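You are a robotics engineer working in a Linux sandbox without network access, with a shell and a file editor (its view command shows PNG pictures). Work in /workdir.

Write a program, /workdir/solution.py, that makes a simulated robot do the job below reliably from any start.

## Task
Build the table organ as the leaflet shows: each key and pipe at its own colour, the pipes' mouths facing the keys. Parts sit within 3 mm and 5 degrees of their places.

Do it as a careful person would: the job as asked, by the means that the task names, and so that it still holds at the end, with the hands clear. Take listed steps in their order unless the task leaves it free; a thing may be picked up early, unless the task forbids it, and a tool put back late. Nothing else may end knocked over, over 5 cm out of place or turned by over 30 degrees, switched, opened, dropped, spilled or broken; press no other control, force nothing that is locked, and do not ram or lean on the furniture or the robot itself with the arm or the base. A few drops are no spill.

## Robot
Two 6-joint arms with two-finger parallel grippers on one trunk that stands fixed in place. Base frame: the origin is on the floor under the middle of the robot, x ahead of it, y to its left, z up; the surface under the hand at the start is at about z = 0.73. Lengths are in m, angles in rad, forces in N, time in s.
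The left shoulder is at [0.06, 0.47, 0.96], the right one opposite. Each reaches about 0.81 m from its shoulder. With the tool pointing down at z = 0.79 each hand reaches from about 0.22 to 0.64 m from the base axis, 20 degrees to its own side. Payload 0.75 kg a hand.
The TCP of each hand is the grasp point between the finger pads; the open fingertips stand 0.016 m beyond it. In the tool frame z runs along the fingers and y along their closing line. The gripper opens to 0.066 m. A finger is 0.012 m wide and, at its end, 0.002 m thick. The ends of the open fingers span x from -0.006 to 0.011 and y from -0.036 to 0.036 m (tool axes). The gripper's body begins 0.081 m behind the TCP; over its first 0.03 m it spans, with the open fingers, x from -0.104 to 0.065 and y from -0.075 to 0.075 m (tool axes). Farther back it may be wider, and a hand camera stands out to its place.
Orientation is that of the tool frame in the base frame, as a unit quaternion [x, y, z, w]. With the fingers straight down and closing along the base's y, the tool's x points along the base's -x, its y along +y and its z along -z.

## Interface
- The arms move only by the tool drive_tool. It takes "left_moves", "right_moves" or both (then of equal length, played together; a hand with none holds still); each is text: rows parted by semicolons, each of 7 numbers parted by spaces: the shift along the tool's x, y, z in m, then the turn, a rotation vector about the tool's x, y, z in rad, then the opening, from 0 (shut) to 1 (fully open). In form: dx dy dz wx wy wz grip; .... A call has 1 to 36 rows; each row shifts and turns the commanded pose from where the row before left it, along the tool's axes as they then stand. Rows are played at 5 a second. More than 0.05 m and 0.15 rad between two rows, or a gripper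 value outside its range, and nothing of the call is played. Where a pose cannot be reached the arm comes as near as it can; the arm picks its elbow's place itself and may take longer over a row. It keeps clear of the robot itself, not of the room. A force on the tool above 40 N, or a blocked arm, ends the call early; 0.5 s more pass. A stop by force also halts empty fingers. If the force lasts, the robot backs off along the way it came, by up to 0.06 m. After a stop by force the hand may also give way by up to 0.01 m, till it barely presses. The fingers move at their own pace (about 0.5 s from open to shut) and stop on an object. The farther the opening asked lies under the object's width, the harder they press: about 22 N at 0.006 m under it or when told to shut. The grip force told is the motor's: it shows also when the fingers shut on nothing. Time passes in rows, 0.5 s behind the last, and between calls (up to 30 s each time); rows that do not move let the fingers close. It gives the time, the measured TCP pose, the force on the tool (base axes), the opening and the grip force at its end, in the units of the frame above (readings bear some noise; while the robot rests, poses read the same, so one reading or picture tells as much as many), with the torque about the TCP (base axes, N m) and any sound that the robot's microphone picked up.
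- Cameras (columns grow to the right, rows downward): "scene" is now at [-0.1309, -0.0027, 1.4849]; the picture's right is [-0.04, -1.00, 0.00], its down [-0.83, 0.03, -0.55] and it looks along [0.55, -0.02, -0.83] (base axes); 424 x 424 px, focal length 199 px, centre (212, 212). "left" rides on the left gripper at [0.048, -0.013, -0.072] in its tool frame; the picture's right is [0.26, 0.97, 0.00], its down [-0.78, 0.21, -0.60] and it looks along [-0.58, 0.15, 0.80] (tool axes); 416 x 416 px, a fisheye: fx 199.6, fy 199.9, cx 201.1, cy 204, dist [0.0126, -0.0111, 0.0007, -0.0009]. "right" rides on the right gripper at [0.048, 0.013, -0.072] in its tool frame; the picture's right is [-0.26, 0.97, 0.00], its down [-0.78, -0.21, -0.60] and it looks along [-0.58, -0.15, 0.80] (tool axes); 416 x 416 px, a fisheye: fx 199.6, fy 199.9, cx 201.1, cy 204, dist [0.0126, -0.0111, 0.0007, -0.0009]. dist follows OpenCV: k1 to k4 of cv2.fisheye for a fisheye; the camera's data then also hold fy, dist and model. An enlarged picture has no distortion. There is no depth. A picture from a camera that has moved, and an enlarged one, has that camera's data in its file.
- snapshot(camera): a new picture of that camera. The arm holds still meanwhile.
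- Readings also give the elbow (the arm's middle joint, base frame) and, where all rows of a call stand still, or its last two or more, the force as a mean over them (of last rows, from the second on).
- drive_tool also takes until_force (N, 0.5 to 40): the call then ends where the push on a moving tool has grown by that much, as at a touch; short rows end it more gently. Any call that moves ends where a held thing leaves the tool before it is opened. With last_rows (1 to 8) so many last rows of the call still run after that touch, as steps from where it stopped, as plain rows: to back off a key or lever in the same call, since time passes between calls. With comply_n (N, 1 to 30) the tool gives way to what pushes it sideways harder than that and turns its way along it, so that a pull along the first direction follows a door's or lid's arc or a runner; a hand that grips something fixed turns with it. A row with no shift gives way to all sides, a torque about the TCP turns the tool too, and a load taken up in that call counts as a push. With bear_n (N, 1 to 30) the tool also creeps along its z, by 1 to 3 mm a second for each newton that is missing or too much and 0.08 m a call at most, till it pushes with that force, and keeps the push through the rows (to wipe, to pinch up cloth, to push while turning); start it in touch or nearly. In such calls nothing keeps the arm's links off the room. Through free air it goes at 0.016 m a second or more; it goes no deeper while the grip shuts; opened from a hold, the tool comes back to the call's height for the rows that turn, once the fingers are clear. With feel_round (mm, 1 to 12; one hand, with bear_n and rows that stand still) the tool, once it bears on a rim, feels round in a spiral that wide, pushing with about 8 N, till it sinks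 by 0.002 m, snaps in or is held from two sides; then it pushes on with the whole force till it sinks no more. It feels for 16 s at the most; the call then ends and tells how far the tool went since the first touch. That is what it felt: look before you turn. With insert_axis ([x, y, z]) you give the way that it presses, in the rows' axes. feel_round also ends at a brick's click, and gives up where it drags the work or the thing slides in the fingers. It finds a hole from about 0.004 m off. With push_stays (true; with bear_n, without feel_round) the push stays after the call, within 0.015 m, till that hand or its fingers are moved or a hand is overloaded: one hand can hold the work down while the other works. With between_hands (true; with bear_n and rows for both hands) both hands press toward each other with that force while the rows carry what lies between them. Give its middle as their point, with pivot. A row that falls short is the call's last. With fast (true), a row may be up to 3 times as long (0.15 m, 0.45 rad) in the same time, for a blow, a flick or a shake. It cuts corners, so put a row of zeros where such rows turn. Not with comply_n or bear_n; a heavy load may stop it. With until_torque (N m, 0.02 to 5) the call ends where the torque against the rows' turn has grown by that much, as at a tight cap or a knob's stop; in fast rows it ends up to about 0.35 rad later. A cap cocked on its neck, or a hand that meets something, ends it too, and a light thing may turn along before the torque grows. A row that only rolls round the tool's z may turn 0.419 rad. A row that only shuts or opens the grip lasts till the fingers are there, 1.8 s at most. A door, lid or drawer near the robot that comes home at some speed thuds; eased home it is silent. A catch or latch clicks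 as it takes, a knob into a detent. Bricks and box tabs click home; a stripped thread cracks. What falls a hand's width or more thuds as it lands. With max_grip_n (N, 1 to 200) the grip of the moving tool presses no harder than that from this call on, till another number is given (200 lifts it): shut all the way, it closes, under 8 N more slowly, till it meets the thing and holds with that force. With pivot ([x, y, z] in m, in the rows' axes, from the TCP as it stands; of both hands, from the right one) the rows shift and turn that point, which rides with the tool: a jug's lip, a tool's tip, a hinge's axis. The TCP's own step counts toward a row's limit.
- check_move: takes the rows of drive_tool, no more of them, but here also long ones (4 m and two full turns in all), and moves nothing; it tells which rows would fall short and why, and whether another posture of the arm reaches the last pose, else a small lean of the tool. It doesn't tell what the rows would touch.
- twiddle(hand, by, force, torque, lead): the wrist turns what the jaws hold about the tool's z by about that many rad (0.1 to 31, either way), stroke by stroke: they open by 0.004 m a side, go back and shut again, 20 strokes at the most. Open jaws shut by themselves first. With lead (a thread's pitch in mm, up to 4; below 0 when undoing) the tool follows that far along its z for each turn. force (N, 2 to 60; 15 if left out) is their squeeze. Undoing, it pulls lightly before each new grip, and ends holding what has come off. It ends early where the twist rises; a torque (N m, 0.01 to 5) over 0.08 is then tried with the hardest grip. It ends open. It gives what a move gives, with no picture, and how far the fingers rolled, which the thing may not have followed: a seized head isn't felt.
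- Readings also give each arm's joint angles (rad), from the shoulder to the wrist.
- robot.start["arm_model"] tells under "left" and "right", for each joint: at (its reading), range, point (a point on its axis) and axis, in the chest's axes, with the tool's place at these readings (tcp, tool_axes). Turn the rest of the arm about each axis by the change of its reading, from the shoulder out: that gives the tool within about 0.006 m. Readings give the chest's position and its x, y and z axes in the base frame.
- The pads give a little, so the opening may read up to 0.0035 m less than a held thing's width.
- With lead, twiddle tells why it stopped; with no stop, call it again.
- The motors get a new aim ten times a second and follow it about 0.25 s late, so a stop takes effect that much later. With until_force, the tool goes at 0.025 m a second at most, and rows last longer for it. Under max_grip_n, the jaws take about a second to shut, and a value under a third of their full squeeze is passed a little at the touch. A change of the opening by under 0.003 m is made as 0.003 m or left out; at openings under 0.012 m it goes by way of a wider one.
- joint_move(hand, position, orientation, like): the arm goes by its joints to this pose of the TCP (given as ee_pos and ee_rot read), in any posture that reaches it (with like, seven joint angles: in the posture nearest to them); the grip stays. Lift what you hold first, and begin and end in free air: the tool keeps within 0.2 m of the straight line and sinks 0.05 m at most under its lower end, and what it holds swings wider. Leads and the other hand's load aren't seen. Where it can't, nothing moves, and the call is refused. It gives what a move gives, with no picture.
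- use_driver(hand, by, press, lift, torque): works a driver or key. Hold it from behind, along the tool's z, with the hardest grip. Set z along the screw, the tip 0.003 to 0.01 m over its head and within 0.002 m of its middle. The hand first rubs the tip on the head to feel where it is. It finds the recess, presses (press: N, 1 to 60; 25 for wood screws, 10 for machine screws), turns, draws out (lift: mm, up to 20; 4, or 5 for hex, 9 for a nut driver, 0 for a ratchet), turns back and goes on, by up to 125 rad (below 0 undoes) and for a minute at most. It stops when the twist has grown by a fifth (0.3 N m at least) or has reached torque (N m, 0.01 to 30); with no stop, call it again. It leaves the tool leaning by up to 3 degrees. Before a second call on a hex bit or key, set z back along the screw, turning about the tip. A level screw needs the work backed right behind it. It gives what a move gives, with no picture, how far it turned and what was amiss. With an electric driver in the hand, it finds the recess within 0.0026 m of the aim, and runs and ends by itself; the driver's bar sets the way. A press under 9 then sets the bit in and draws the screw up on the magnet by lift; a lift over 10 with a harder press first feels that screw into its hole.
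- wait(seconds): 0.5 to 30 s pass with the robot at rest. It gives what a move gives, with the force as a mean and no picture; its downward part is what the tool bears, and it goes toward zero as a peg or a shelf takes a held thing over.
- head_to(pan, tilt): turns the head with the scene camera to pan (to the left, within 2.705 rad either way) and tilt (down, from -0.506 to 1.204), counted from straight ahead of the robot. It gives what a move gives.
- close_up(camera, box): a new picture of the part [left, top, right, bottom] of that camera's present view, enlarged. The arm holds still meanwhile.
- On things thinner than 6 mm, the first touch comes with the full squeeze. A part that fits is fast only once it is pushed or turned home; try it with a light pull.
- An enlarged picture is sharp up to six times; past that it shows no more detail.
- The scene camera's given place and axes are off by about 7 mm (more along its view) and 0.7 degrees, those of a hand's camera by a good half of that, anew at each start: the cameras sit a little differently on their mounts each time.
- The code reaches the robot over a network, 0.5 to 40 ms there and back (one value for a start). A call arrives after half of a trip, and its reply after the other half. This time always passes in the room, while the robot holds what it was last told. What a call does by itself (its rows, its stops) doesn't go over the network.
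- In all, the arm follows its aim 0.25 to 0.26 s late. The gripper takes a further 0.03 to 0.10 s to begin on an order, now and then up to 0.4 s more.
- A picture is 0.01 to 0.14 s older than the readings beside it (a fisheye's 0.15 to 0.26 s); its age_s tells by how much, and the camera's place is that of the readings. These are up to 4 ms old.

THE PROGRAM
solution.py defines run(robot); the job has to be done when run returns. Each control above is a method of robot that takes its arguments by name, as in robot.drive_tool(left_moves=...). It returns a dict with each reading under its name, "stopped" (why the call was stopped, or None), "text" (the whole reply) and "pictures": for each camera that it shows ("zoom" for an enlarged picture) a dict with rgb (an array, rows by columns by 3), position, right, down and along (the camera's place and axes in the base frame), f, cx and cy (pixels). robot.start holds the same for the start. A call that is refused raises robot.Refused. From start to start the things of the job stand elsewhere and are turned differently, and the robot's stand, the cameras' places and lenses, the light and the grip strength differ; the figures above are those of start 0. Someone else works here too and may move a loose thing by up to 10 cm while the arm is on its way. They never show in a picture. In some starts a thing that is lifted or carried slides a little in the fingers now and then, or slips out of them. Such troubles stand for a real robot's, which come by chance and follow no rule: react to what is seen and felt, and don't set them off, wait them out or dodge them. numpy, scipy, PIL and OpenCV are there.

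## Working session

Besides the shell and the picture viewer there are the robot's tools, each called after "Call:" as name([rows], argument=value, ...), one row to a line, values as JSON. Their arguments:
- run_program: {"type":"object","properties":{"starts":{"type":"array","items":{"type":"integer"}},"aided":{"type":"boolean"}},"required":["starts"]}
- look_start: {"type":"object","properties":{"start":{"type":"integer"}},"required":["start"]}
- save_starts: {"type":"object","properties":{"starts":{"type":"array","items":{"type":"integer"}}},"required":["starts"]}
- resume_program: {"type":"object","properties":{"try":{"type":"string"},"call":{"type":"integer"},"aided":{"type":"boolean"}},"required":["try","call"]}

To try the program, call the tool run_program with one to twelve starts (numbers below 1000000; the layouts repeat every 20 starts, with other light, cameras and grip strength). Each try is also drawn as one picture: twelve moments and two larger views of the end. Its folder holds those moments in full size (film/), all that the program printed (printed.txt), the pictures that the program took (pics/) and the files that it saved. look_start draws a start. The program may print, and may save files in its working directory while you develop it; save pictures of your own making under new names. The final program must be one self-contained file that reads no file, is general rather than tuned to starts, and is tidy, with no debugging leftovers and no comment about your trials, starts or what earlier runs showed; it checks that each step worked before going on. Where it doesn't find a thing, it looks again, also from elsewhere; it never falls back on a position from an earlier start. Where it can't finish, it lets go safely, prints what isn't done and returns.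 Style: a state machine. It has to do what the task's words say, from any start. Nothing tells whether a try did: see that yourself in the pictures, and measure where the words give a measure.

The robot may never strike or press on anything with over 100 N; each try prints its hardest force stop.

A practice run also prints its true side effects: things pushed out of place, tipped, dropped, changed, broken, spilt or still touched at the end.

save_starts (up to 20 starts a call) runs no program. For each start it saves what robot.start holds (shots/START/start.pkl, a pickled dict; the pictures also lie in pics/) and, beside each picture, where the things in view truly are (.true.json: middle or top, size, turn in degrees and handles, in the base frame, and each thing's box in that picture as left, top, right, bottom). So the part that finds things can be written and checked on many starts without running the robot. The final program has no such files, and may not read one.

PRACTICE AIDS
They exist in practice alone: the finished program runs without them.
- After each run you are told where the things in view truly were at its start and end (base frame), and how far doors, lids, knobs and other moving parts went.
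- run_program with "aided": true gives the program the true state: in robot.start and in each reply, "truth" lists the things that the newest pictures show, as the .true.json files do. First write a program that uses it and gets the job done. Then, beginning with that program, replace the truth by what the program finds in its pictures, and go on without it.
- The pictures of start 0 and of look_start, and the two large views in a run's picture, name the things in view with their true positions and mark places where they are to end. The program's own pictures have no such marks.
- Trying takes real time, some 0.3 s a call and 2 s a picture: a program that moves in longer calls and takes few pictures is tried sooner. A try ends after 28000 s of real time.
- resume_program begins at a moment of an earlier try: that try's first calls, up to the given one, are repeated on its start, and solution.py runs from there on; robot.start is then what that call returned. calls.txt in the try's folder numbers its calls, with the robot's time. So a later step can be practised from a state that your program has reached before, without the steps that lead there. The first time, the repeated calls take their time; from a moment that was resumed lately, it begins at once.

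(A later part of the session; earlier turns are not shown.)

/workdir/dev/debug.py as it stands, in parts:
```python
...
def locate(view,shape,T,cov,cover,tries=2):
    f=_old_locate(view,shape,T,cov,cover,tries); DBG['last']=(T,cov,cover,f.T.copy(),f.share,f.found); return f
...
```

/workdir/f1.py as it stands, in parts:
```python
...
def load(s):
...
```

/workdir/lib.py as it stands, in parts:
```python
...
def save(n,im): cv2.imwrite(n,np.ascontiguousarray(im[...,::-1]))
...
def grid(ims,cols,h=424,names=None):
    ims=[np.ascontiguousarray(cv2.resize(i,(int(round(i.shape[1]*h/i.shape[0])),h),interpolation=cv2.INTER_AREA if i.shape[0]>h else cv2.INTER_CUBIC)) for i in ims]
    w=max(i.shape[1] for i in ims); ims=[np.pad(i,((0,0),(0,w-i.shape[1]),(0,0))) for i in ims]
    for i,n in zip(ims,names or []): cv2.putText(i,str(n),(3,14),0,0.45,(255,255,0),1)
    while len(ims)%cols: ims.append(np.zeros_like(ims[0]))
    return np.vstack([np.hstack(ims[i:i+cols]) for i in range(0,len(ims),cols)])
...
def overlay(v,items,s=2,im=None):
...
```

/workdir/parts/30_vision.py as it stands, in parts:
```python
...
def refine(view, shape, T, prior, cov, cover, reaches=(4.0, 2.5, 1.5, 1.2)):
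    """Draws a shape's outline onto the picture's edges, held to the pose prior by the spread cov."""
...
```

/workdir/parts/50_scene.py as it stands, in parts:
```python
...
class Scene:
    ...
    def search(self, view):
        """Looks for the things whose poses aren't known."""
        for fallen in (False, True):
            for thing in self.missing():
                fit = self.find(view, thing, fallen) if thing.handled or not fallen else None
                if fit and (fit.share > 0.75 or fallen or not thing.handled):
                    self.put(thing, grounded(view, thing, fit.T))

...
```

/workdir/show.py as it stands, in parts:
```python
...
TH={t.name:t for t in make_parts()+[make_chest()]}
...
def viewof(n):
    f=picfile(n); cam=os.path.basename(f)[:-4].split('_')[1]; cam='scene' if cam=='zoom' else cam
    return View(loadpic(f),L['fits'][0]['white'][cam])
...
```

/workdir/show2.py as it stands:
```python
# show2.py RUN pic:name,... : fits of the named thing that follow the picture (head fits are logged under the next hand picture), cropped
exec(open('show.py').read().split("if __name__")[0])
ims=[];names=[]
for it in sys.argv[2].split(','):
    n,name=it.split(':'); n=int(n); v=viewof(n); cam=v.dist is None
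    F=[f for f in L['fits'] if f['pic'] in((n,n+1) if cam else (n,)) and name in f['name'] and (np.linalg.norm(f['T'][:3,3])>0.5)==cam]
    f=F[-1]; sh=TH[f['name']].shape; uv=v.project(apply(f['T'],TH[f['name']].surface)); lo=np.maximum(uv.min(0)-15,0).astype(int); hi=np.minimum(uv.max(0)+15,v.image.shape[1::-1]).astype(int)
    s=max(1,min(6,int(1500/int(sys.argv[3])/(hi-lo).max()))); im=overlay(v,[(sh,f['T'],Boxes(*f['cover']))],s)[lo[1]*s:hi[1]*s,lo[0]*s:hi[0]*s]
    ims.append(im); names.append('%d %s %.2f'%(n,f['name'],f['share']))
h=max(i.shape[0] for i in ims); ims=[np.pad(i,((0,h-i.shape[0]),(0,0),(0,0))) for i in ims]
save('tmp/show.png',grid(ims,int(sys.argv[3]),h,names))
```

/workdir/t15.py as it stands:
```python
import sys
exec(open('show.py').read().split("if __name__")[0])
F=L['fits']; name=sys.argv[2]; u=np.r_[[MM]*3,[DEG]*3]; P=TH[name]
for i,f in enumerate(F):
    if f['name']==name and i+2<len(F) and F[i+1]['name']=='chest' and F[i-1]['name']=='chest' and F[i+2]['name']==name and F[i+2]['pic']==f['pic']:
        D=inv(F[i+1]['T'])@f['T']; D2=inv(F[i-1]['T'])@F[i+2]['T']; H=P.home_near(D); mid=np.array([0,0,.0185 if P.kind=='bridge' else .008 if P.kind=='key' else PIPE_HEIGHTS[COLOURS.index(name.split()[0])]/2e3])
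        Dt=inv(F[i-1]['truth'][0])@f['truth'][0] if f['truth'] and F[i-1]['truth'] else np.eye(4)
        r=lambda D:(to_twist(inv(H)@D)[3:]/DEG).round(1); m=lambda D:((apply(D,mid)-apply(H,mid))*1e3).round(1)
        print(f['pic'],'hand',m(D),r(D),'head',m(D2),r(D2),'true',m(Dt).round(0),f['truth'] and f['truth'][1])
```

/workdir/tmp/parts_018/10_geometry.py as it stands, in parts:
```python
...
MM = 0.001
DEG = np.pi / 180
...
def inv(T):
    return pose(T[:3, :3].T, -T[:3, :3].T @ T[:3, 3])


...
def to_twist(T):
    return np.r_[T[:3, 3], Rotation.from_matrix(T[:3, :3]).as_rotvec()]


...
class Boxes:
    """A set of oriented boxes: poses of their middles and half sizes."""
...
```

```bash
cd /workdir && cat > st1.py <<'P'
import glob,re,sys
for f in sorted(glob.glob('runs/*/full.txt')):
    if int(f[5:8])<int(sys.argv[1]): continue
    Ls=[re.sub(r'\s+',' ',l).replace('[ ','[').replace(' ]',']').replace('. ',' ').replace('.]',']').strip() for l in open(f)]; nxt=''
    for i,l in enumerate(Ls):
        if l.startswith('next'): nxt=l
        if l.startswith('onchest') and 'pipe [' in l and Ls[i-1][0].isdigit():
            p=Ls[i-1]; g=re.search(r'(left|right) tip\[(.*?)\] z\[(.*?)\].*gap(\d+)',nxt)
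            print(f[6:8],f.split('start')[1].split('/')[0],l.split()[2][:3],g[1][0],g[2].split()[-1],'z',g[3],'g'+g[4],'| rot',re.search(r'rot \[(.*?)\]',p)[1],'| true',p.split('true')[-1],'| after',' '.join(re.search(r'\[(.*?)\]',l)[1].split()[3:5]),'BAD'*('BAD' in l))
P
python st1.py 18; grep calibrated runs/021*/full.txt | sed 's/array//g; s/  */ /g; s/.*start//'
```

```text
18 0 red r 191 z -0 -0.3 -0.9 g6 | rot 0.5 0.3 -0 | true  [0 -2 -0] | after -0.7 0.1 
18 0 yel r 162 z 0 -0.6 -0.8 g6 | rot -0.2 0.5 -0.4 | true  [-1 -1 0] | after -0.1 0.5 
18 0 gre l 111 z -0.6 -0 -0.8 g6 | rot 0.6 0 0.4 | true  [-1 -1 1] | after -0.1 0.4 
18 0 tea l 141 z -0.6 0 -0.8 g6 | rot 0.1 -0.5 0.2 | true  [-1 -2 -0] | after -0.8 0.6 
18 0 blu l 107 z -0.3 -0 -0.9 g6 | rot 0.2 -0.8 -0.2 | true 1126 [0.3 -0.5 -0.1] [-0.1 -0.6 -0.1] rot [0.2 -0.8 -0.2] 0.96 0.78 0.95 0.95 | after 0.1 0.5 
18 0 pur l 118 z -0.3 0 -0.9 g6 | rot 0.2 -0.5 0.2 | true 1170 [0.5 -0.7 -0.1] [0.2 -0.8 -0.1] rot [0.2 -0.5 0.2] 0.96 0.91 0.95 0.96 | after 1.2 0.6 
18 0 pin l 114 z -0.3 -0 -0.9 g6 | rot 0.7 -1 0.7 | true 1214 [0.7 0.2 0.3] [0.2 -0.2 0.3] rot [0.7 -1 0.7] 0.95 0.81 0.84 0.91 | after 1.4 -1.7 BAD
19 1 red l 193 z -0 0.6 -0.8 g14 | rot -0.2 -0.2 0.2 | true  [-1 3 1] | after 0.3 0.3 
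19 1 ora l 176 z 0.9 -0 -0.4 g14 | rot -0.3 -0.1 0.1 | true  [-0 2 1] | after -1 -1.3 BAD
19 1 ora r 177 z -0.9 0 -0.4 g14 | rot -0.1 -0.2 -0.3 | true  [-1 2 1] | after 0.2 0.2 
19 1 yel r 120 z -0.8 0 -0.6 g14 | rot -0.1 0 -0 | true  [1 0 0] | after -0.2 0.3 
19 1 gre r 112 z -0.8 -0 -0.6 g14 | rot -0.1 -0 -0.3 | true  [-0 1 1] | after -0.1 0.2 
19 1 tea r 99 z -0.8 0 -0.6 g14 | rot -0.1 0.5 -0.1 | true  [-0 0 -0] | after 0.1 0.1 
19 1 blu r 89 z -0.8 0 -0.6 g14 | rot 0.1 0.3 -0.1 | true 1172 [-1 0.4 0.2] [-0.8 0.4 0.2] rot [0.1 0.3 -0.1] 0.99 0.91 0.97 0.85 | after 0.1 0.1 
19 1 pur r 120 z -0.6 -0 -0.8 g14 | rot -0.1 0.3 -0.7 | true 1252 [-0.1 0.5 0.6] [0 0.5 0.6] rot [-0.1 0.3 -0.7] 0.99 0.92 0.86 0.89 | after 0.2 0.4 
19 1 pin r 116 z -0.6 0 -0.8 g14 | rot 0.3 -0.7 -0.6 | true 1330 [0.7 0.5 0.6] [0.3 0.4 0.6] rot [0.3 -0.7 -0.6] 0.99 0.91 0.89 0.86 | after 0.3 0.4 
19 9 red r 192 z 0.3 0 -0.9 g14 | rot 0.1 -0.3 0.2 | true  [1 -0 -0] | after 1.6 -1.8 BAD
19 9 red r 171 z 0.3 0 -0.9 g14 | rot 0.4 0 -0.1 | true  [1 -1 2] | after -0.4 -0.2 
19 9 ora r 175 z 0.3 -0 -0.9 g14 | rot 0 -0 -0.1 | true  [1 -1 3] | after -0.5 -0 
19 9 yel r 122 z 0 1 -0.2 g5 | rot 0.4 0.8 0.1 | true  [1 -1 0] | after -0.3 -0.3 
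19 9 gre l 156 z 0 -0.8 -0.6 g5 | rot -0.2 -0.1 0 | true  [1 -1 4] | after -0.3 -0.1 
19 9 tea l 143 z 0 -0.9 -0.4 g5 | rot 0.3 0.1 0.4 | true  [2 -0 -0] | after -0.1 -0.1 
19 9 blu l 132 z -0 -1 -0.2 g9 | rot -0 0 0.2 | true 1196 [0.9 -0.6 0.1] [0.9 -0.6 0.1] rot [-0 0 0.2] 0.98 0.90 0.57 0.90 | after -0 -0.2 
21 29 red l 172 z 0.5 0 -0.8 g14 | rot -0.2 -0.1 0.4 | true  [4 1 -0] | after -0.9 2 BAD
21 29 red r 192 z 0 0.3 -0.9 g14 | rot 0 0.2 -0.1 | true  [-0 -0 -0] | after 1.3 1.2 BAD
21 29 yel l 140 z 0.6 -0 -0.8 g14 | rot 0.1 1.3 -0.4 | true  [2 -1 0] | after -0.2 -0.4 
21 29 gre l 134 z 0.8 -0 -0.6 g14 | rot 0.2 1.6 -0.2 | true  [2 -1 1] | after -0 -0.4 
21 29 tea l 142 z 0.8 -0 -0.7 g14 | rot -0.1 0.5 0.3 | true  [-0 -0 -0] | after 0.2 -0.2 
21 29 blu r 132 z 0 0.9 -0.4 g5 | rot 0.3 0.6 0 | true 1236 [-0.8 0.7 0.5] [-0.4 0.6 0.5] rot [0.3 0.6 0] 0.88 0.86 0.92 0.64 | after 0 -0 
21 29 pur r 81 z -0 0.9 -0.4 g5 | rot 0.4 0.5 -0.7 | true 1315 [-0.8 0.3 -0] [-0.5 0.1 -0] rot [0.4 0.5 -0.7] 0.90 0.62 0.77 0.92 | after 0.2 -0.6 
21 29 pin r 75 z -0 0.9 -0.4 g9 | rot -0.8 1.2 -0.7 | true 1411 [0.8 -2.7 -1.1] [1.4 -2.3 -1.1] rot [-0.8 1.2 -0.7] 0.92 0.63 0.88 0.77 | after -0.3 -0.4 
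21 38 red r 154 z -0.9 0 -0.4 g14 | rot -0 0.1 -0 | true  [2 0 -0] | after -0.1 -0.1 
21 38 ora r 137 z -0.9 -0 -0.4 g14 | rot 0.2 0.4 0 | true  [-0 -1 2] | after -0.1 -0.3 
21 38 yel r 120 z -0.8 0 -0.6 g14 | rot -0.3 0.2 -0.5 | true  [1 0 0] | after -0.2 0.1 
21 38 gre r 112 z -0.8 0 -0.6 g14 | rot 0.2 0.1 0 | true  [-0 -0 1] | after -1.6 -0.5 BAD
21 38 tea l 123 z 0 0.9 -0.4 g9 | rot -0.2 0.4 0.7 | true  [1 -0 -0] | after 0.3 0.3 
21 38 blu r 90 z -0.9 0 -0.4 g14 | rot 0.5 -0.1 0.2 | true 1214 [-1 -0.3 0.8] [-1 -0.5 0.7] rot [0.5 -0.1 0.2] 0.81 0.89 0.80 1.00 | after -0.2 -0 
21 38 pur l 100 z 0 0.8 -0.6 g5 | rot -0 -0.4 0.1 | true 1266 [-1.2 0.6 -0.5] [-1.4 0.6 -0.5] rot [-0 -0.4 0.1] 0.92 0.72 0.89 0.98 | after 0.2 0.3 
21 38 pin l 115 z 0 0.6 -0.8 g5 | rot -0.8 -0.6 0.2 | true 1311 [0.3 -0.5 0.7] [0 -0.1 0.7] rot [-0.8 -0.6 0.2] 0.91 0.98 0.93 0.95 | after 0.1 0.1 
29/full.txt:calibrated [70] [([ -4., -16., 12., 11., -17., 6.]), ([ -3., 1., -8., -19., 19., 45.])] [([ 1.8, -0.8, 2.5, -0.5, -4.1, 13.3]), ([-4.1, 0.4, -9.2, -0.4, -1.7, -5.2])] [ 3. -3.9 20. -2.2 -5.2 -3.9] [619.8 -68.82] 7.8
30/full.txt:calibrated [65] [([ -8., -10., 5., 3., 4., 39.]), ([ 0., -4., 1., 16., -30., 21.])] [([ 1.6, -1.5, -0.4, 0.9, 4.3, 3.3]), ([-3.4, -2.3, -3.2, 0.9, -1. , 3.6])] [ 7.8 -2.5 15.9 -5.5 -4.1 8.4] [ 547.93 -145.51] -92.2
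38/full.txt:calibrated [70] [([-13., -12., 9., 21., -20., 34.]), ([ -6., -8., 6., 28., -34., -21.])] [([ 0.9, -1.9, -4.1, -1. , 2.5, 5.2]), ([ 5.9, -4. , -5.9, 2. , -1. , 1.5])] [-3.2 0.4 -4. 10.4 -5.4 3.5] [534.77 -12.44] -176.3
```

```bash
cd /workdir && python t15.py 21.29 "orange pipe" | sed 's/  */ /g' | head -4; python show2.py 21.29 "871:orange,870:orange" 2
```

```text
862 hand [-7.6 -3.5 59.4] [-0.1 0.5 -0.5] head [-7.2 -3.7 59.8] [-0.3 0.8 -0.4] true [-5. -4. 60.] 3
866 hand [-1.1 -0.9 47.8] [ 0.4 -1.1 0.2] head [-0.7 -0.8 48.3] [ 0.3 -0.8 0.3] true [ 2. -0. 48.] 3
871 hand [-0.4 0.4 44.6] [ 0.1 -0.2 -0.3] head [ 0.1 0.5 45.1] [-0. -0. -0.1] true [ 3. 1. 46.] 4
875 hand [1.2 1.5 9.9] [-0.8 -0.8 0.1] head [ 1.5 -1.3 11.9] [-0.3 -0.6 0.5] true [ 5. -0. 12.] 4
```

View /workdir/tmp/show.png

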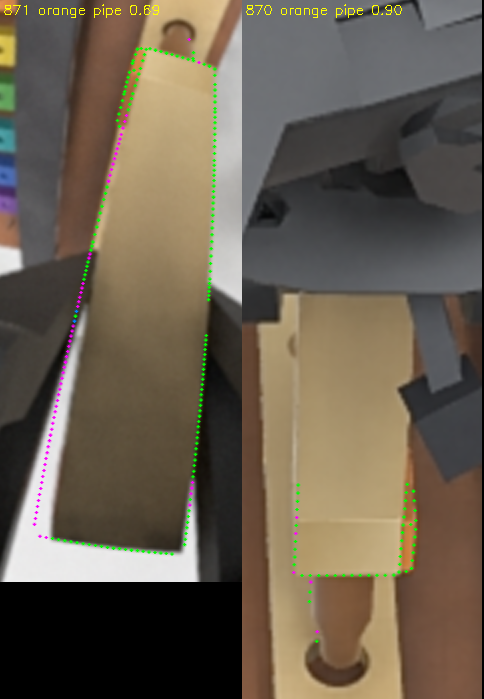

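```bash
cd /workdir && cat > t16.py <<'P'
import sys
exec(open('show.py').read().split("if __name__")[0])
name=sys.argv[2]; ims=[]; names=[]; u=np.r_[[MM]*3,[DEG]*3]
for pic in map(int,sys.argv[3].split(',')):
    f=[f for f in L['fits'] if f['pic']==pic and name in f['name'] and np.linalg.norm(f['T'][:3,3])<.5][0]; v=viewof(pic); sh=TH[f['name']].shape; C=Boxes(*f['cover'])
    r=refine(v,sh,f['T0'],f['T0'],f['cov'],C); g=locate(v,sh,f['T0'],f['cov'],C)
    for n,T,s in (('prior',f['T0'],0),('refined',r.T,r.share),('located',g.T,g.share)):
        print(pic,n,(to_twist(inv(f['T0'])@T)/u).round(1),'%.2f'%s); ims.append(overlay(v,[(sh,T,C)],1)[20:400,40:340]); names.append(n)
save('tmp/show.png',grid(ims,len(ims),min(500,int(1500/len(ims)*38/30)),names))
P
python - <<'P'
import pickle
L=pickle.load(open('/workdir/runs/021_start29/log.pkl','rb'))
print([(f['pic'],round(f['share'],2)) for f in L['fits'] if 838<f['pic']<865 and f['name']=='orange pipe'])
P
python t16.py 21.29 orange 850,854
```

```text
[(844, 0.75), (847, 0.9), (850, 0.92), (854, 0.73), (862, 0.73), (862, 0.92)]
850 prior [0. 0. 0. 0. 0. 0.] 0.00
850 refined [0.5 0.3 0.1 0.  0.1 0.3] 0.92
850 located [0.5 0.3 0.1 0.  0.1 0.3] 0.92
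854 prior [0. 0. 0. 0. 0. 0.] 0.00
854 refined [ 0.7  3.4  0.1  0.8 -0.4 -0.1] 0.46
854 located [ 2.7  2.9 -0.2  0.3 -2.3 -0.1] 0.73
```

View /workdir/tmp/show.png

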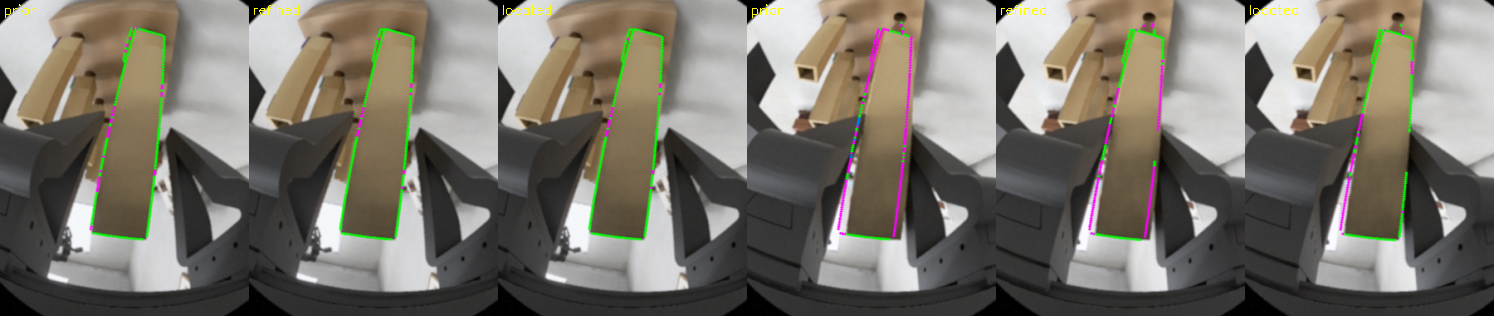

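```bash
cd /workdir && wc -l parts/*.py && cat parts/00_head.py parts/10_geometry.py parts/15_build.py parts/20_parts.py parts/25_things.py
```

```text
   12 parts/00_head.py
  173 parts/10_geometry.py
   95 parts/15_build.py
  191 parts/20_parts.py
  140 parts/25_things.py
  252 parts/30_vision.py
  193 parts/40_arm.py
  242 parts/50_scene.py
  344 parts/60_planning.py
  256 parts/70_skills.py
  180 parts/80_job.py
 2078 total
"""Builds the table organ in the leaflet's order: keys, key rail, pipe rack, tall pipes, short pipes.

The head camera finds the parts. The hand cameras measure each part against the fingers and against
the chest, so that the soft arms are steered by what is seen. The job runs as a state machine.
"""
from copy import copy
from itertools import product

import cv2
import numpy as np
from scipy.optimize import least_squares
from scipy.spatial.transform import Rotation
# ---------------------------------------------------------------- poses

MM = 0.001
DEG = np.pi / 180
X, Y, Z = np.eye(3)


def Rx(a):
    c, s = np.cos(a), np.sin(a)
    return np.array([[1, 0, 0], [0, c, -s], [0, s, c]])


def Ry(a):
    c, s = np.cos(a), np.sin(a)
    return np.array([[c, 0, s], [0, 1, 0], [-s, 0, c]])


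def Rz(a):
    c, s = np.cos(a), np.sin(a)
    return np.array([[c, -s, 0], [s, c, 0], [0, 0, 1]])


def pose(R=np.eye(3), p=(0, 0, 0)):
    T = np.eye(4)
    T[:3, :3], T[:3, 3] = R, p
    return T


def shift(x=0.0, y=0.0, z=0.0):
    return pose(p=(x, y, z))


def raised(T, height):
    return shift(z=height) @ T


def inv(T):
    return pose(T[:3, :3].T, -T[:3, :3].T @ T[:3, 3])


def apply(T, points):
    return np.asarray(points) @ T[:3, :3].T + T[:3, 3]


def skew(v):
    return np.array([[0, -v[2], v[1]], [v[2], 0, -v[0]], [-v[1], v[0], 0]])


def from_twist(xi):
    """The pose for a shift xi[:3] and a rotation vector xi[3:]."""
    return pose(cv2.Rodrigues(np.asarray(xi[3:], float))[0], xi[:3])


def to_twist(T):
    return np.r_[T[:3, 3], Rotation.from_matrix(T[:3, :3]).as_rotvec()]


def adjoint(T):
    """Maps a small twist in T's own frame to the frame that T is given in."""
    A = np.zeros((6, 6))
    A[:3, :3] = A[3:, 3:] = T[:3, :3]
    A[:3, 3:] = skew(T[:3, 3]) @ T[:3, :3]
    return A


def spread(lengths, angles):
    """A pose covariance from standard deviations in mm and degrees."""
    return np.diag(np.r_[np.broadcast_to(lengths, 3) * MM, np.broadcast_to(angles, 3) * DEG] ** 2)


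def carried(cov, T):
    """A pose covariance, expressed in the frame T instead of its own."""
    A = adjoint(inv(T))
    return A @ cov @ A.T


def widened(info, cov):
    """What is left of some information about a pose when noise with the spread cov is added."""
    return np.linalg.solve(np.eye(6) + info @ cov, info)


def yaw_of(T):
    return np.arctan2(T[1, 0], T[0, 0])


def tilt_of(T):
    return np.arccos(np.clip(T[2, 2], -1, 1))


def wrap(a):
    return (a + np.pi) % (2 * np.pi) - np.pi


def flat(x, y, z, yaw):
    return pose(Rz(yaw), (x, y, z))


def levelled(T, z):
    return flat(T[0, 3], T[1, 3], z, yaw_of(T))


def between(A, B, t):
    return A @ from_twist(t * to_twist(inv(A) @ B))


def apart(A, B):
    """Distance and angle between two poses."""
    xi = to_twist(inv(A) @ B)
    return np.linalg.norm(xi[:3]), np.linalg.norm(xi[3:])


class Boxes:
    """A set of oriented boxes: poses of their middles and half sizes."""

    def __init__(self, poses=(), halves=()):
        self.T = np.array(poses, float).reshape(-1, 4, 4)
        self.half = np.array(halves, float).reshape(-1, 3)

    @staticmethod
    def of(*corners):
        lo, hi = np.array(corners, float).transpose(1, 0, 2)
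        return Boxes([pose(p=c) for c in (lo + hi) / 2], np.abs(hi - lo) / 2)

    def __add__(self, other):
        return Boxes(np.concatenate([self.T, other.T]), np.concatenate([self.half, other.half]))

    def moved(self, T):
        return Boxes(T @ self.T, self.half)

    def grown(self, margin):
        return Boxes(self.T, self.half + margin)

    def local(self, points):
        return (points[None] - self.T[:, None, :3, 3]) @ self.T[:, :3, :3]

    def only(self, keep):
        return Boxes(self.T[keep], self.half[keep])

    def distances(self, point):
        return np.linalg.norm(np.maximum(np.abs(self.local(point[None])[:, 0]) - self.half, 0), axis=1)

    def clearance(self, points, limit=0.05):
        """The least distance from the points to the boxes (negative inside), up to limit."""
        lo, hi = points.min(0), points.max(0)
        reach = np.einsum("nij,nj->ni", np.abs(self.T[:, :3, :3]), self.half) + limit
        close = self.only(((self.T[:, :3, 3] + reach > lo) & (self.T[:, :3, 3] - reach < hi)).all(1))
        if not len(close.T):
            return limit
        d = np.abs(close.local(points)) - close.half[:, None]
        deepest = d.max(2).min()
        if deepest <= 0 or deepest > limit:
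            return min(deepest, limit)
        return min(limit, np.sqrt((np.maximum(d, 0) ** 2).sum(2).min()))

    def hide(self, points):
        """Which points the boxes hide from the origin."""
        if not len(self.T):
            return np.zeros(len(points), bool)
        eye = self.local(np.zeros((1, 3)))
        ray = self.local(points) - eye
        ray[np.abs(ray) < 1e-9] = 1e-9
        a, b = (-self.half[:, None] - eye) / ray, (self.half[:, None] - eye) / ray
        enter, leave = np.minimum(a, b).max(2), np.maximum(a, b).min(2)
        return ((enter < leave) & (enter < 1) & (leave > 0)).any(0)

    def surface(self, step):
        """Points on the boxes' faces."""
        out = []
        for T, half in zip(self.T, self.half):
            ticks = [np.linspace(-1, 1, int(np.ceil(2 * h / step)) + 1) for h in half]
            grid = np.stack(np.meshgrid(*ticks), -1).reshape(-1, 3)
            out.append(apply(T, grid[np.abs(grid).max(1) > 0.999] * half))
        return np.vstack(out)
# ---------------------------------------------------------------- the robot's build

TABLE = 0.73
SIDES = {"left": -1.0, "right": 1.0}
JOINTS = [0, 1, 3, 4, 5, 6]
LOWEST = np.array([-1.2, -1.3, 0.52, -2.85, -1.65, -2.85])
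HIGHEST = np.array([2.2, 1.14, 2.7, 2.85, 2.0, 2.85])
RESERVE = np.array([0.2, 0.055, 0.2, 0.15, 0.13, 0.15])
UPPER_ARM, FOREARM, HAND = np.array([0.06, 0, 0.3]), 0.3, 0.2
DOWN = np.diag([-1.0, 1.0, -1.0])
FULL_OPENING = 66 * MM
FINGERTIP = np.array([3.8, 0, 16]) * MM
CAMERA_MOUNTS = {
    "left": pose(Rotation.from_rotvec([-0.5437, -0.4184, 1.2642]).as_matrix(), np.array([48.3, -12.8, -72.5]) * MM),
    "right": pose(Rotation.from_rotvec([-0.4476, -0.5823, 1.7596]).as_matrix(), np.array([48.3, 12.8, -72.5]) * MM),
}
HAND_BODY = Boxes.of(*MM * np.array([
    [(-21, -75, -107), (21, 75, -81)], [(21, -32, -108), (65, 32, -81)], [(42, -22, -81), (58, 22, -73)],
    [(-50, -38, -145), (25, 38, -107)], [(-122, -25, -145), (-50, 25, -99)], [(-28, -38, -232), (28, 38, -145)]]))
HAND_POINTS = HAND_BODY.surface(0.024)
LIMB_RADIUS = 0.042


def shoulder_of(side):
    return np.array([0.06, -0.47 * SIDES[side], 0.96])


def chain(side, q):
    """The elbow, the wrist and the tool's pose at the joint angles q."""
    s = SIDES[side]
    base = Rz(s * q[0])
    forearm = base @ Ry(q[1] + q[2])
    elbow = shoulder_of(side) + base @ Ry(q[1]) @ UPPER_ARM
    wrist = elbow + FOREARM * forearm[:, 2]
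    R = forearm @ Rz(s * q[3]) @ Ry(q[4]) @ Rz(s * q[5])
    return elbow, wrist, pose(R, wrist + HAND * R[:, 2])


def tool_at(side, q):
    return chain(side, q)[2]


def postures(side, T):
    """Joint angles for the tool pose T with the elbow up, for both ways to turn the wrist."""
    s, upper = SIDES[side], np.linalg.norm(UPPER_ARM)
    w = T[:3, 3] - HAND * T[:3, 2] - shoulder_of(side)
    span = np.sqrt(w @ w)
    if not 0.05 < span < upper + FOREARM:
        return []
    heading, slope = np.arctan2(w[1], w[0]), np.arccos(w[2] / span)
    lift = slope - np.arccos((upper ** 2 + span ** 2 - FOREARM ** 2) / (2 * upper * span))
    lift -= np.arctan2(UPPER_ARM[0], UPPER_ARM[2])
    reach = slope + np.arccos((FOREARM ** 2 + span ** 2 - upper ** 2) / (2 * FOREARM * span))
    M = (Rz(heading) @ Ry(reach)).T @ T[:3, :3]
    bend = np.arccos(min(max(M[2, 2], -1), 1))
    return [np.array([s * heading, lift, reach - lift, s * np.arctan2(g * M[1, 2], g * M[0, 2]), g * bend,
                      s * np.arctan2(g * M[2, 1], -g * M[2, 0])]) for g in (1, -1)]


def finger_section(depth):
    """A finger's extent in x and, from its tip's inner face, in y, at a depth behind the tip (mm)."""
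    return max(-1.5 - 0.38 * depth, -30), 9 + 0.22 * depth + 9 * (depth > 50), 0.09 * depth, min(2.8 + 0.41 * depth, 27)


FINGER_DEPTHS = np.array([0, 4, 8, 13, 18, 24, 31, 40, 50, 60, 72, 84, 97])


def finger_points(opening):
    """Points on the surface of both fingers, in the tool frame."""
    return np.vstack([(FINGER_SURFACE + Y * opening / 2) * (1, side, 1) for side in (-1, 1)])


def finger_track(opening, length):
    """The fingers' points, and those that their tips pass on the way in."""
    points = finger_points(opening)
    tips = points[points[:, 2] > 0.011]
    return np.vstack([points] + [tips - Z * back for back in np.linspace(0, length, 6)[1:]])


def finger_boxes(opening):
    ends = FINGER_SLICES + Y * opening / 2
    return Boxes.of(*ends, *ends * (1, -1, 1))


def finger_model():
    points, slices = [], []
    for near, far in zip(FINGER_DEPTHS, FINGER_DEPTHS[1:]):
        x0, x1, y0, y1 = finger_section(near)
        points += [(x, y, 16 - near) for x in (x0, (x0 + x1) / 2, x1) for y in (y0, y1)]
        x0, x1, y0, y1 = finger_section((near + far) / 2)
        slices.append([(x0, y0, 16 - far), (x1, y1, 16 - near)])
    return np.array(points) * MM, np.array(slices) * MM


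FINGER_SURFACE, FINGER_SLICES = finger_model()
# ---------------------------------------------------------------- the parts

PIXEL_ORIGIN = 0.5
FISHEYE_RIM = 1.02
HAND_SHADOW = ((0.06, 0.115), (0.85, 0.0))
EDGE_STEP = 1.0 * MM
EDGE_NOISE = 0.5
EDGE_RUN = 45

# Colour in percent of the table's white; its range in the two colour ratios, in shade and in glare.
VIVID = (0.13, 0.18, 0.55, 0.25)
PAINTS = {
    "red": ((85, 29, 27), VIVID), "orange": ((103, 57, 24), VIVID), "yellow": ((99, 86, 26), VIVID),
    "green": ((38, 74, 34), VIVID), "teal": ((22, 66, 68), (0.2, 0.16, 0.55, 0.25)),
    "blue": ((26, 43, 83), VIVID), "purple": ((55, 34, 75), VIVID), "pink": ((100, 62, 80), VIVID),
    "ivory": ((108, 106, 102), (0.07, 0.1, 0.55, 0.25)),
    "teak": ((66, 42, 30), (0.14, 0.18, 0.45, 0.3)),
    "pine": ((90, 76, 51), (0.08, 0.12, 0.5, 0.3)),
    "oak": ((68, 53, 37), (0.07, 0.1, 0.35, 0.2)),
    "grey": ((85, 85, 85), (0.06, 0.1, 0.4, 0.12)),
    "black": ((22, 22, 23), (0.2, 0.18, 1.0, 0.5)),
    "hole": ((24, 13, 7), (0.5, 0.6, 1.5, 0.6)),
    "dark": ((22, 21, 20), (1.5, 1.5, 1.5, 0.6)),
    "bore": ((48, 39, 23), (0.15, 0.25, 0.9, 0.35)),
}
PAINT = {name: i for i, name in enumerate(PAINTS)}
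BLACK = PAINT["black"]
COLOURS = list(PAINTS)[:8]


class Shape:
    """A part's solid boxes and its edges, each with the two faces that meet in it. Built in mm."""

    def __init__(self):
        self.rows, self.boxes = [], Boxes()

    def edge(self, a, b, faces, smooth=False):
        """faces: for each side its normal, its direction away from the edge, and its paint."""
        a, b = np.array(a) * MM, np.array(b) * MM
        length = np.linalg.norm(b - a)
        for rank, s in enumerate(np.arange(1.2 * MM, length - 1.1 * MM, EDGE_STEP)):
            self.rows.append((a + (b - a) * s / length, (b - a) / length, rank, faces, smooth))

    def solid(self, lo, hi):
        self.boxes += Boxes.of((np.array(lo) * MM, np.array(hi) * MM))

    def block(self, lo, hi, paint, omit=(), **face_paints):
        """A box with its edges; omit names faces (as "+z") whose edges don't show."""
        self.solid(lo, hi)
        ends = np.array([lo, hi], float)
        for k in range(3):
            i, j = (k + 1) % 3, (k + 2) % 3
            for si, sj in ((0, 0), (0, 1), (1, 0), (1, 1)):
                names = ["-+"[si] + "xyz"[i], "-+"[sj] + "xyz"[j]]
                if set(names) & set(omit):
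                    continue
                a, b = ends.copy()
                a[i] = b[i] = ends[si, i]
                a[j] = b[j] = ends[sj, j]
                ni, nj = np.eye(3)[i] * (2 * si - 1), np.eye(3)[j] * (2 * sj - 1)
                paints = [face_paints.get(FACE_NAMES[n], paint) for n in names]
                self.edge(a, b, ((ni, -nj, paints[0]), (nj, -ni, paints[1])))

    def seam(self, a, b, normal, toward, paint, other):
        """The border between two paints on one face; paint lies toward the given direction."""
        self.edge(a, b, ((normal, toward, paint), (normal, -toward, other)))

    def patch(self, centre, u, v, paint, ground):
        """A rectangle with the half sides u and v on a face whose normal is u x v."""
        centre, u, v = np.array([centre, u, v], float)
        normal = np.cross(u, v) / np.linalg.norm(np.cross(u, v))
        for out, side in ((u, v), (-u, v), (v, u), (-v, u)):
            self.seam(centre + out - side, centre + out + side, normal, -out / np.linalg.norm(out), paint, ground)

    def ring(self, centre, diameter, paint, ground, through=False):
        """A round hole in an upper face. What shows through an open one is unknown."""
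        count = max(12, int(np.pi * diameter * MM / EDGE_STEP))
        for rank in range(count):
            out = Rz(2 * np.pi * rank / count) @ X
            inside = (-Z, -out, paint) if through else (Z, -out, paint)
            point = (np.array(centre) + out * diameter / 2) * MM
            self.rows.append((point, np.cross(Z, out), rank, ((Z, out, ground), inside), False))

    def rod(self, diameter, bottom, top, paint):
        """A round rod along z, which shows only by its outline."""
        for a in np.arange(12) * 30 * DEG:
            out, n1, n2 = (Rz(a + d) @ X for d in (0, -15 * DEG, 15 * DEG))
            faces = ((n1, np.cross(n1, Z), paint), (n2, np.cross(Z, n2), paint))
            self.edge(out * diameter / 2 + bottom * Z, out * diameter / 2 + top * Z, faces, smooth=True)

    def done(self):
        self.points, self.tangents, self.ranks, self.smooth = (np.array([r[k] for r in self.rows]) for k in (0, 1, 2, 4))
        self.normals, self.inward = (np.array([[f[k] for f in r[3]] for r in self.rows]) for k in range(2))
        self.paints = np.array([[PAINT[f[2]] for f in r[3]] for r in self.rows])
        return self

    def joined(self, other, T, edges):
        """This shape with the solids, and perhaps the edges, of another one at T."""
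        both = copy(self)
        both.boxes = self.boxes + other.boxes.moved(T)
        if edges:
            added = {"points": apply(T, other.points), "ranks": other.ranks, "smooth": other.smooth, "paints": other.paints}
            added.update({name: getattr(other, name) @ T[:3, :3].T for name in ("tangents", "normals", "inward")})
            for name, values in added.items():
                setattr(both, name, np.concatenate([getattr(self, name), values]))
        return both


FACE_NAMES = {"-x": "left", "+x": "right", "-y": "front", "+y": "back", "-z": "under", "+z": "top"}
NOTE_X = (np.arange(8) - 3.5) * 36
SEMITONES = np.array([0, 2, 4, 5, 7, 9, 11, 12])
PIPE_HEIGHTS = 54 + 156 * 2 ** (-SEMITONES / 12)
PIPE_WIDTHS = 26 - 0.8 * np.arange(8)
CHEST_HEIGHT = 66
KEY_Y, RAIL_Y, RACK_Y, SLOT_X = -40, -8, 56, 158
ORGAN = np.array([(x, y, z) for x in (-175, 175) for y in (-85, 85) for z in (-CHEST_HEIGHT, 205)]) * MM


def chest_shape():
    """The origin is the middle of the top; the keys lie toward -y and red toward -x."""
    s = Shape()
    s.block((-175, -85, -10), (175, 85, 0), "teak", omit=("-z",))
    s.block((-174.4, -84.5, -32), (174.4, 84.5, -10), "teak", omit=("-z", "+z"))
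    s.block((-174.4, -84, -64), (174.4, 84, -54), "teak", omit=("+z",))
    s.solid((-170, -80, -54), (170, 80, -32))
    for x, colour in zip(NOTE_X, COLOURS):
        s.ring((x, RACK_Y, 0), 10.4, "hole", "teak")
        for side in (-1, 1):
            s.seam((x + 13.15 * side, -84.7, -31), (x + 13.15 * side, -84.7, -15), -Y, -side * X, colour, "teak")
    for x in (-SLOT_X, SLOT_X):
        for y in (RAIL_Y, RACK_Y):
            s.patch((x, y, 0), 6.4 * X, 16.4 * Y, "hole", "teak")
    return s.done()


def stand_shape():
    s = Shape()
    s.block((-115, -62, 0), (115, 62, 38), "oak")
    return s.done()


def key_shape(colour):
    """The origin is the middle of the underside; the ivory lies toward -y."""
    s = Shape()
    s.block((-10, -44, 0), (10, 44, 14), colour, omit=("+z",))
    s.block((-10, -44.8, 14), (10, -10, 16), "ivory", omit=("-z", "+y"), left=colour, right=colour, front=colour)
    s.seam((-10, -10, 16), (10, -10, 16), Z, -Y, "ivory", colour)
    for side in (-1, 1):
        s.edge((10 * side, -10, 14), (10 * side, 44, 14), ((Z, -side * X, colour), (side * X, -Z, colour)))
    s.edge((-10, 44, 14), (10, 44, 14), ((Z, -Y, colour), (Y, -Z, colour)))
    for y in (2, 32):
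        s.ring((0, y, 14), 5.7, "dark", colour)
    return s.done()


def bridge_shape(paint, legs, height, hole=0, rounding=0.0):
    """The rail or the rack: a bar along x on two feet. The origin lies midway between their soles."""
    s = Shape()
    s.block(np.array([-164, -16, legs]) + rounding, np.array([164, 16, height]) - rounding, paint)
    for x in (-SLOT_X, SLOT_X):
        s.block((x - 6, -16, 0.5), (x + 6, 16, legs), "teak", omit=("+z",))
    for x in NOTE_X if hole else ():
        s.ring((x, 0, height), hole, paint, paint, through=True)
    return s.done()


def pipe_shape(colour, width, height):
    """The origin is the tip of the foot; the mouth faces -y."""
    s, w = Shape(), width / 2
    s.block((-w, -w, 46), (w, w, height), "pine")
    s.block((-w + 0.3, -w - 3, 47), (w - 0.3, -w, 65), colour, omit=("+y",))
    s.patch((0, 0, height), (w - 3) * X, (w - 3) * Y, "bore", "pine")
    for z, toward in ((height - 18, Z), (height - 4, -Z)):
        s.seam((-w, -w, z), (w, -w, z), -Y, toward, colour, "pine")
    s.rod(14.8, 18, 46, "teak")
    s.rod(10, 1.5, 10.5, "teak")
    s.solid((-3.4, -3.4, 0), (3.4, 3.4, 18))
    s.solid((-5, -5, 18), (5, 5, 46))
    return s.done()


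def finger_outline(opening):
    """The fingers' straight edges that their own camera sees, in the tool frame."""
    s, facing = Shape(), np.array([0.6, 0, -0.8])
    for side in (-1, 1):
        tip, corner, root, outer, flank = (
            np.array([(8.75, 0, 16.2), (-0.95, 0, 16.2), (-24.13, 6.47, -48), (8.6, 2.85, 16.2), (14.94, 15.19, -14)])
            + Y * opening / MM / 2) * (1, side, 1)
        for a, b, inward in ((tip, corner, side * Y), (corner, root, side * Y), (outer, flank, -side * Y - Z)):
            s.edge(a, b, ((facing, inward, "black"), (-facing, inward, "black")))
    return s.done()
class Grasp:
    """A tool pose in a part's frame, the part's width between the fingers, and how awkward the hold is.

    A grasp that leans off the part's faces holds it askew, somewhere between itself and the grasp square.
    """

    def __init__(self, T, width, cost=0.0):
        self.T, self.width, self.cost, self.square = T, width, cost, self

    @property
    def leans(self):
        return self.square is not self

    def squared(self, T):
        """The tool pose T as the flat pads make it: closing along this grasp's line, with the part in their middle."""
        line, tip = self.T[:3, 1], apply(T, FINGERTIP)
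        R = Rotation.align_vectors([line], [T[:3, 1]])[0].as_matrix() @ T[:3, :3]
        return pose(R, tip + line * (line @ (apply(self.T, FINGERTIP) - tip)) - R @ FINGERTIP)


def grasps_on(spots, axis, width, approach, tilts, leans=()):
    """Grasps that close along an axis, or lean off it, with the fingertips as deep as the spots (mm, with a cost)."""
    found = []
    for (spot, cost), tilt, closing in product(spots, tilts, (axis, -axis)):
        for lean in (0, *leans):
            turn = Rotation.from_rotvec(np.cross(axis, approach) * lean * DEG) * Rotation.from_rotvec(axis * tilt * DEG)
            y, z = turn.apply([closing, approach])
            R = np.column_stack([np.cross(y, z), y, z])
            corner = 5.2 * abs(np.sin(tilt * DEG)) + 0.3 * width * abs(np.sin(lean * DEG))
            T = pose(R, (spot - corner * approach) * MM - R @ FINGERTIP)
            found.append(Grasp(T, width * MM, cost + (tilt / 70) ** 2 + abs(lean) / 8))
            if lean:
                found[-1].square = found[-2].square
    return found


class Rest:
    """A way to rest, and the patch of paint (at mark, in mm) by which the thing is then found."""

    def __init__(self, R, height, paint, mark, axis=None, length=0):
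        self.T, self.paint, self.mark = pose(R, Z * height * MM), paint, np.array(mark) * MM
        self.axis, self.length = axis, length * MM


class Thing:
    """Something on the table. T is its pose in the base frame, or None while that isn't known.

    rests are the ways in which it is laid out, falls those in which it may land.
    """

    def __init__(self, name, shape, rests, falls=()):
        self.name, self.shape, self.rests, self.falls = name, shape, rests, list(falls)
        self.surface = shape.boxes.surface(0.015)
        self.T, self.handled = None, False

    def boxes(self):
        return Boxes() if self.T is None else self.shape.boxes.moved(self.T)


class Part(Thing):
    """A thing with a home (in the chest's frame), which its feet enter straight down over depth.

    seat is its pose on the chest once it is built in. spare grasps serve when it has fallen over.
    """

    def __init__(self, kind, name, shape, rests, falls, home, depth, feet, grasps, spare):
        super().__init__(name, shape, rests, falls)
        self.kind, self.depth, self.feet, self.grasps, self.spare = kind, depth * MM, np.array(feet) * MM, grasps, spare
        self.square = [g for g in grasps if not g.leans]
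        self.homes = [flat(*np.array(home) * MM, yaw) for yaw in ((0, np.pi) if kind == "bridge" else (0,))]
        self.seat = None

    def home_near(self, D):
        return min(self.homes, key=lambda home: apart(home, D)[1])


def make_chest():
    return Thing("chest", chest_shape(), [Rest(np.eye(3), CHEST_HEIGHT, "teak", (0, 0, -8), X, 360)])


def wall_grasps():
    """Grasps of the chest by the wall between a slot and the end beside it."""
    spots = [((side * (SLOT_X + 11.7), y, -7), 0) for side in (-1, 1) for y in (RAIL_Y, RACK_Y)]
    return grasps_on(spots, X, 10.6, -Z, (0, -15, 15, -30, 30))


def make_stand():
    return Thing("pipe stand", stand_shape(), [Rest(np.eye(3), 0, "oak", (0, 0, 30), X, 230)])


def make_key(i):
    colour, tilts, along = COLOURS[i], (0, -12, 12, -24, 24, -34, 34, -44, 44), (-32, -14, 10, 32)
    grasps = grasps_on([((0, y, 4.5), abs(y) / 200) for y in along], X, 20, -Z, tilts, (-12, 12))
    spare = grasps_on([((0, y, 11), 0) for y in along], X, 20, Z, tilts[:7])
    for side in (-1, 1):
        spare += grasps_on([((-5 * side, y, 7), 0) for y in (-28, 10, 32)], Z, 15, -side * X, tilts[:7])
    rests = [Rest(np.eye(3), 0, colour, (0, y, 11), Y, length) for y, length in ((17, 55), (8, 80))]
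    falls = [Rest(Ry(side * 90 * DEG), 10, colour, (-6 * side, 0, 7), Y, 88) for side in (-1, 1)]
    falls.append(Rest(Ry(np.pi), 15.5, colour, (0, 0, 3), Y, 88))
    return Part("key", colour + " key", key_shape(colour), rests, falls, (NOTE_X[i], KEY_Y, 0), 12,
                [(0, 2, 0), (0, 32, 0)], grasps, spare)


def make_bridge(name, paint, legs, height, y, **finish):
    tilts, along = (0, -15, 15, -30, 30, -42, 42, -52, 52), (0, -36, 36, -72, 72)
    grasps = grasps_on([((x, 0, legs - 4), (x / 80) ** 2) for x in along], Y, 32, -Z, tilts, (-12, 12))
    spare = grasps_on([((x, 0, height - 2.5), (x / 80) ** 2) for x in along], Y, 32, Z, tilts[:5])
    for side in (-1, 1):
        spots = [((x, -4 * side, (legs + height) / 2), (x / 80) ** 2) for x in along]
        spare += grasps_on(spots, Z, height - legs, -side * Y, tilts[:5])
    rests = [Rest(np.eye(3), 0, paint, (0, 0, height - 2), X, 328)]
    falls = [Rest(Rx(side * 90 * DEG), 16, paint, (0, 6 * side, height - 4), X, 328) for side in (-1, 1)]
    falls.append(Rest(Rx(np.pi), height, paint, (0, 0, legs + 2), X, 304))
    return Part("bridge", name, bridge_shape(paint, legs, height, **finish), rests, falls, (0, y, -10), 10,
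                [-SLOT_X * X, SLOT_X * X], grasps, spare)


def make_pipe(i):
    colour, width, height = COLOURS[i], PIPE_WIDTHS[i], PIPE_HEIGHTS[i]
    tilts = (0, -20, 20, -35, 35, -50, 50, -65, 65, -80, 80)
    spots = [((0, 0, height - d), d / 200) for d in (20, 40, 62)]
    grasps = grasps_on(spots, X, width, -Z, tilts) + grasps_on(spots, Y, width, -Z, tilts)
    for side in (-1, 1):
        shallow = [((0, -4.5 * side, height - d), 0.3) for d in (20, 40)]
        grasps += grasps_on(shallow, X, width, -Z, side * np.array([50, 65, 80]))
    spare = []
    for axis, approach in ((X, Y), (X, -Y), (Y, X), (Y, -X)):
        spots = [(z * Z + (width / 2 - 6) * approach, 0) for z in (75, height / 2 + 23, height - 20)]
        spare += grasps_on(spots, axis, width, approach, tilts[:5])
    rests = [Rest(np.eye(3), 6, colour, (0, -width / 2, height - 11), None, width)]
    falls = [Rest(Rx(90 * DEG) @ Rz(k * 90 * DEG), width / 2, "pine", (0, 0, height / 2 + 23), Z, height - 46) for k in range(4)]
    return Part("pipe", colour + " pipe", pipe_shape(colour, width, height), rests, falls, (NOTE_X[i], RACK_Y, -10), 40,
                [(0, 0, 0), (0, 0, 30)], grasps, spare)


def make_parts():
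    """All parts, in the leaflet's order."""
    rail = make_bridge("key rail", "black", 27, 37, RAIL_Y, rounding=0.45)
    rack = make_bridge("pipe rack", "pine", 32, 40, RACK_Y, hole=15.8)
    return [make_key(i) for i in range(8)] + [rail, rack] + [make_pipe(i) for i in range(8)]
```

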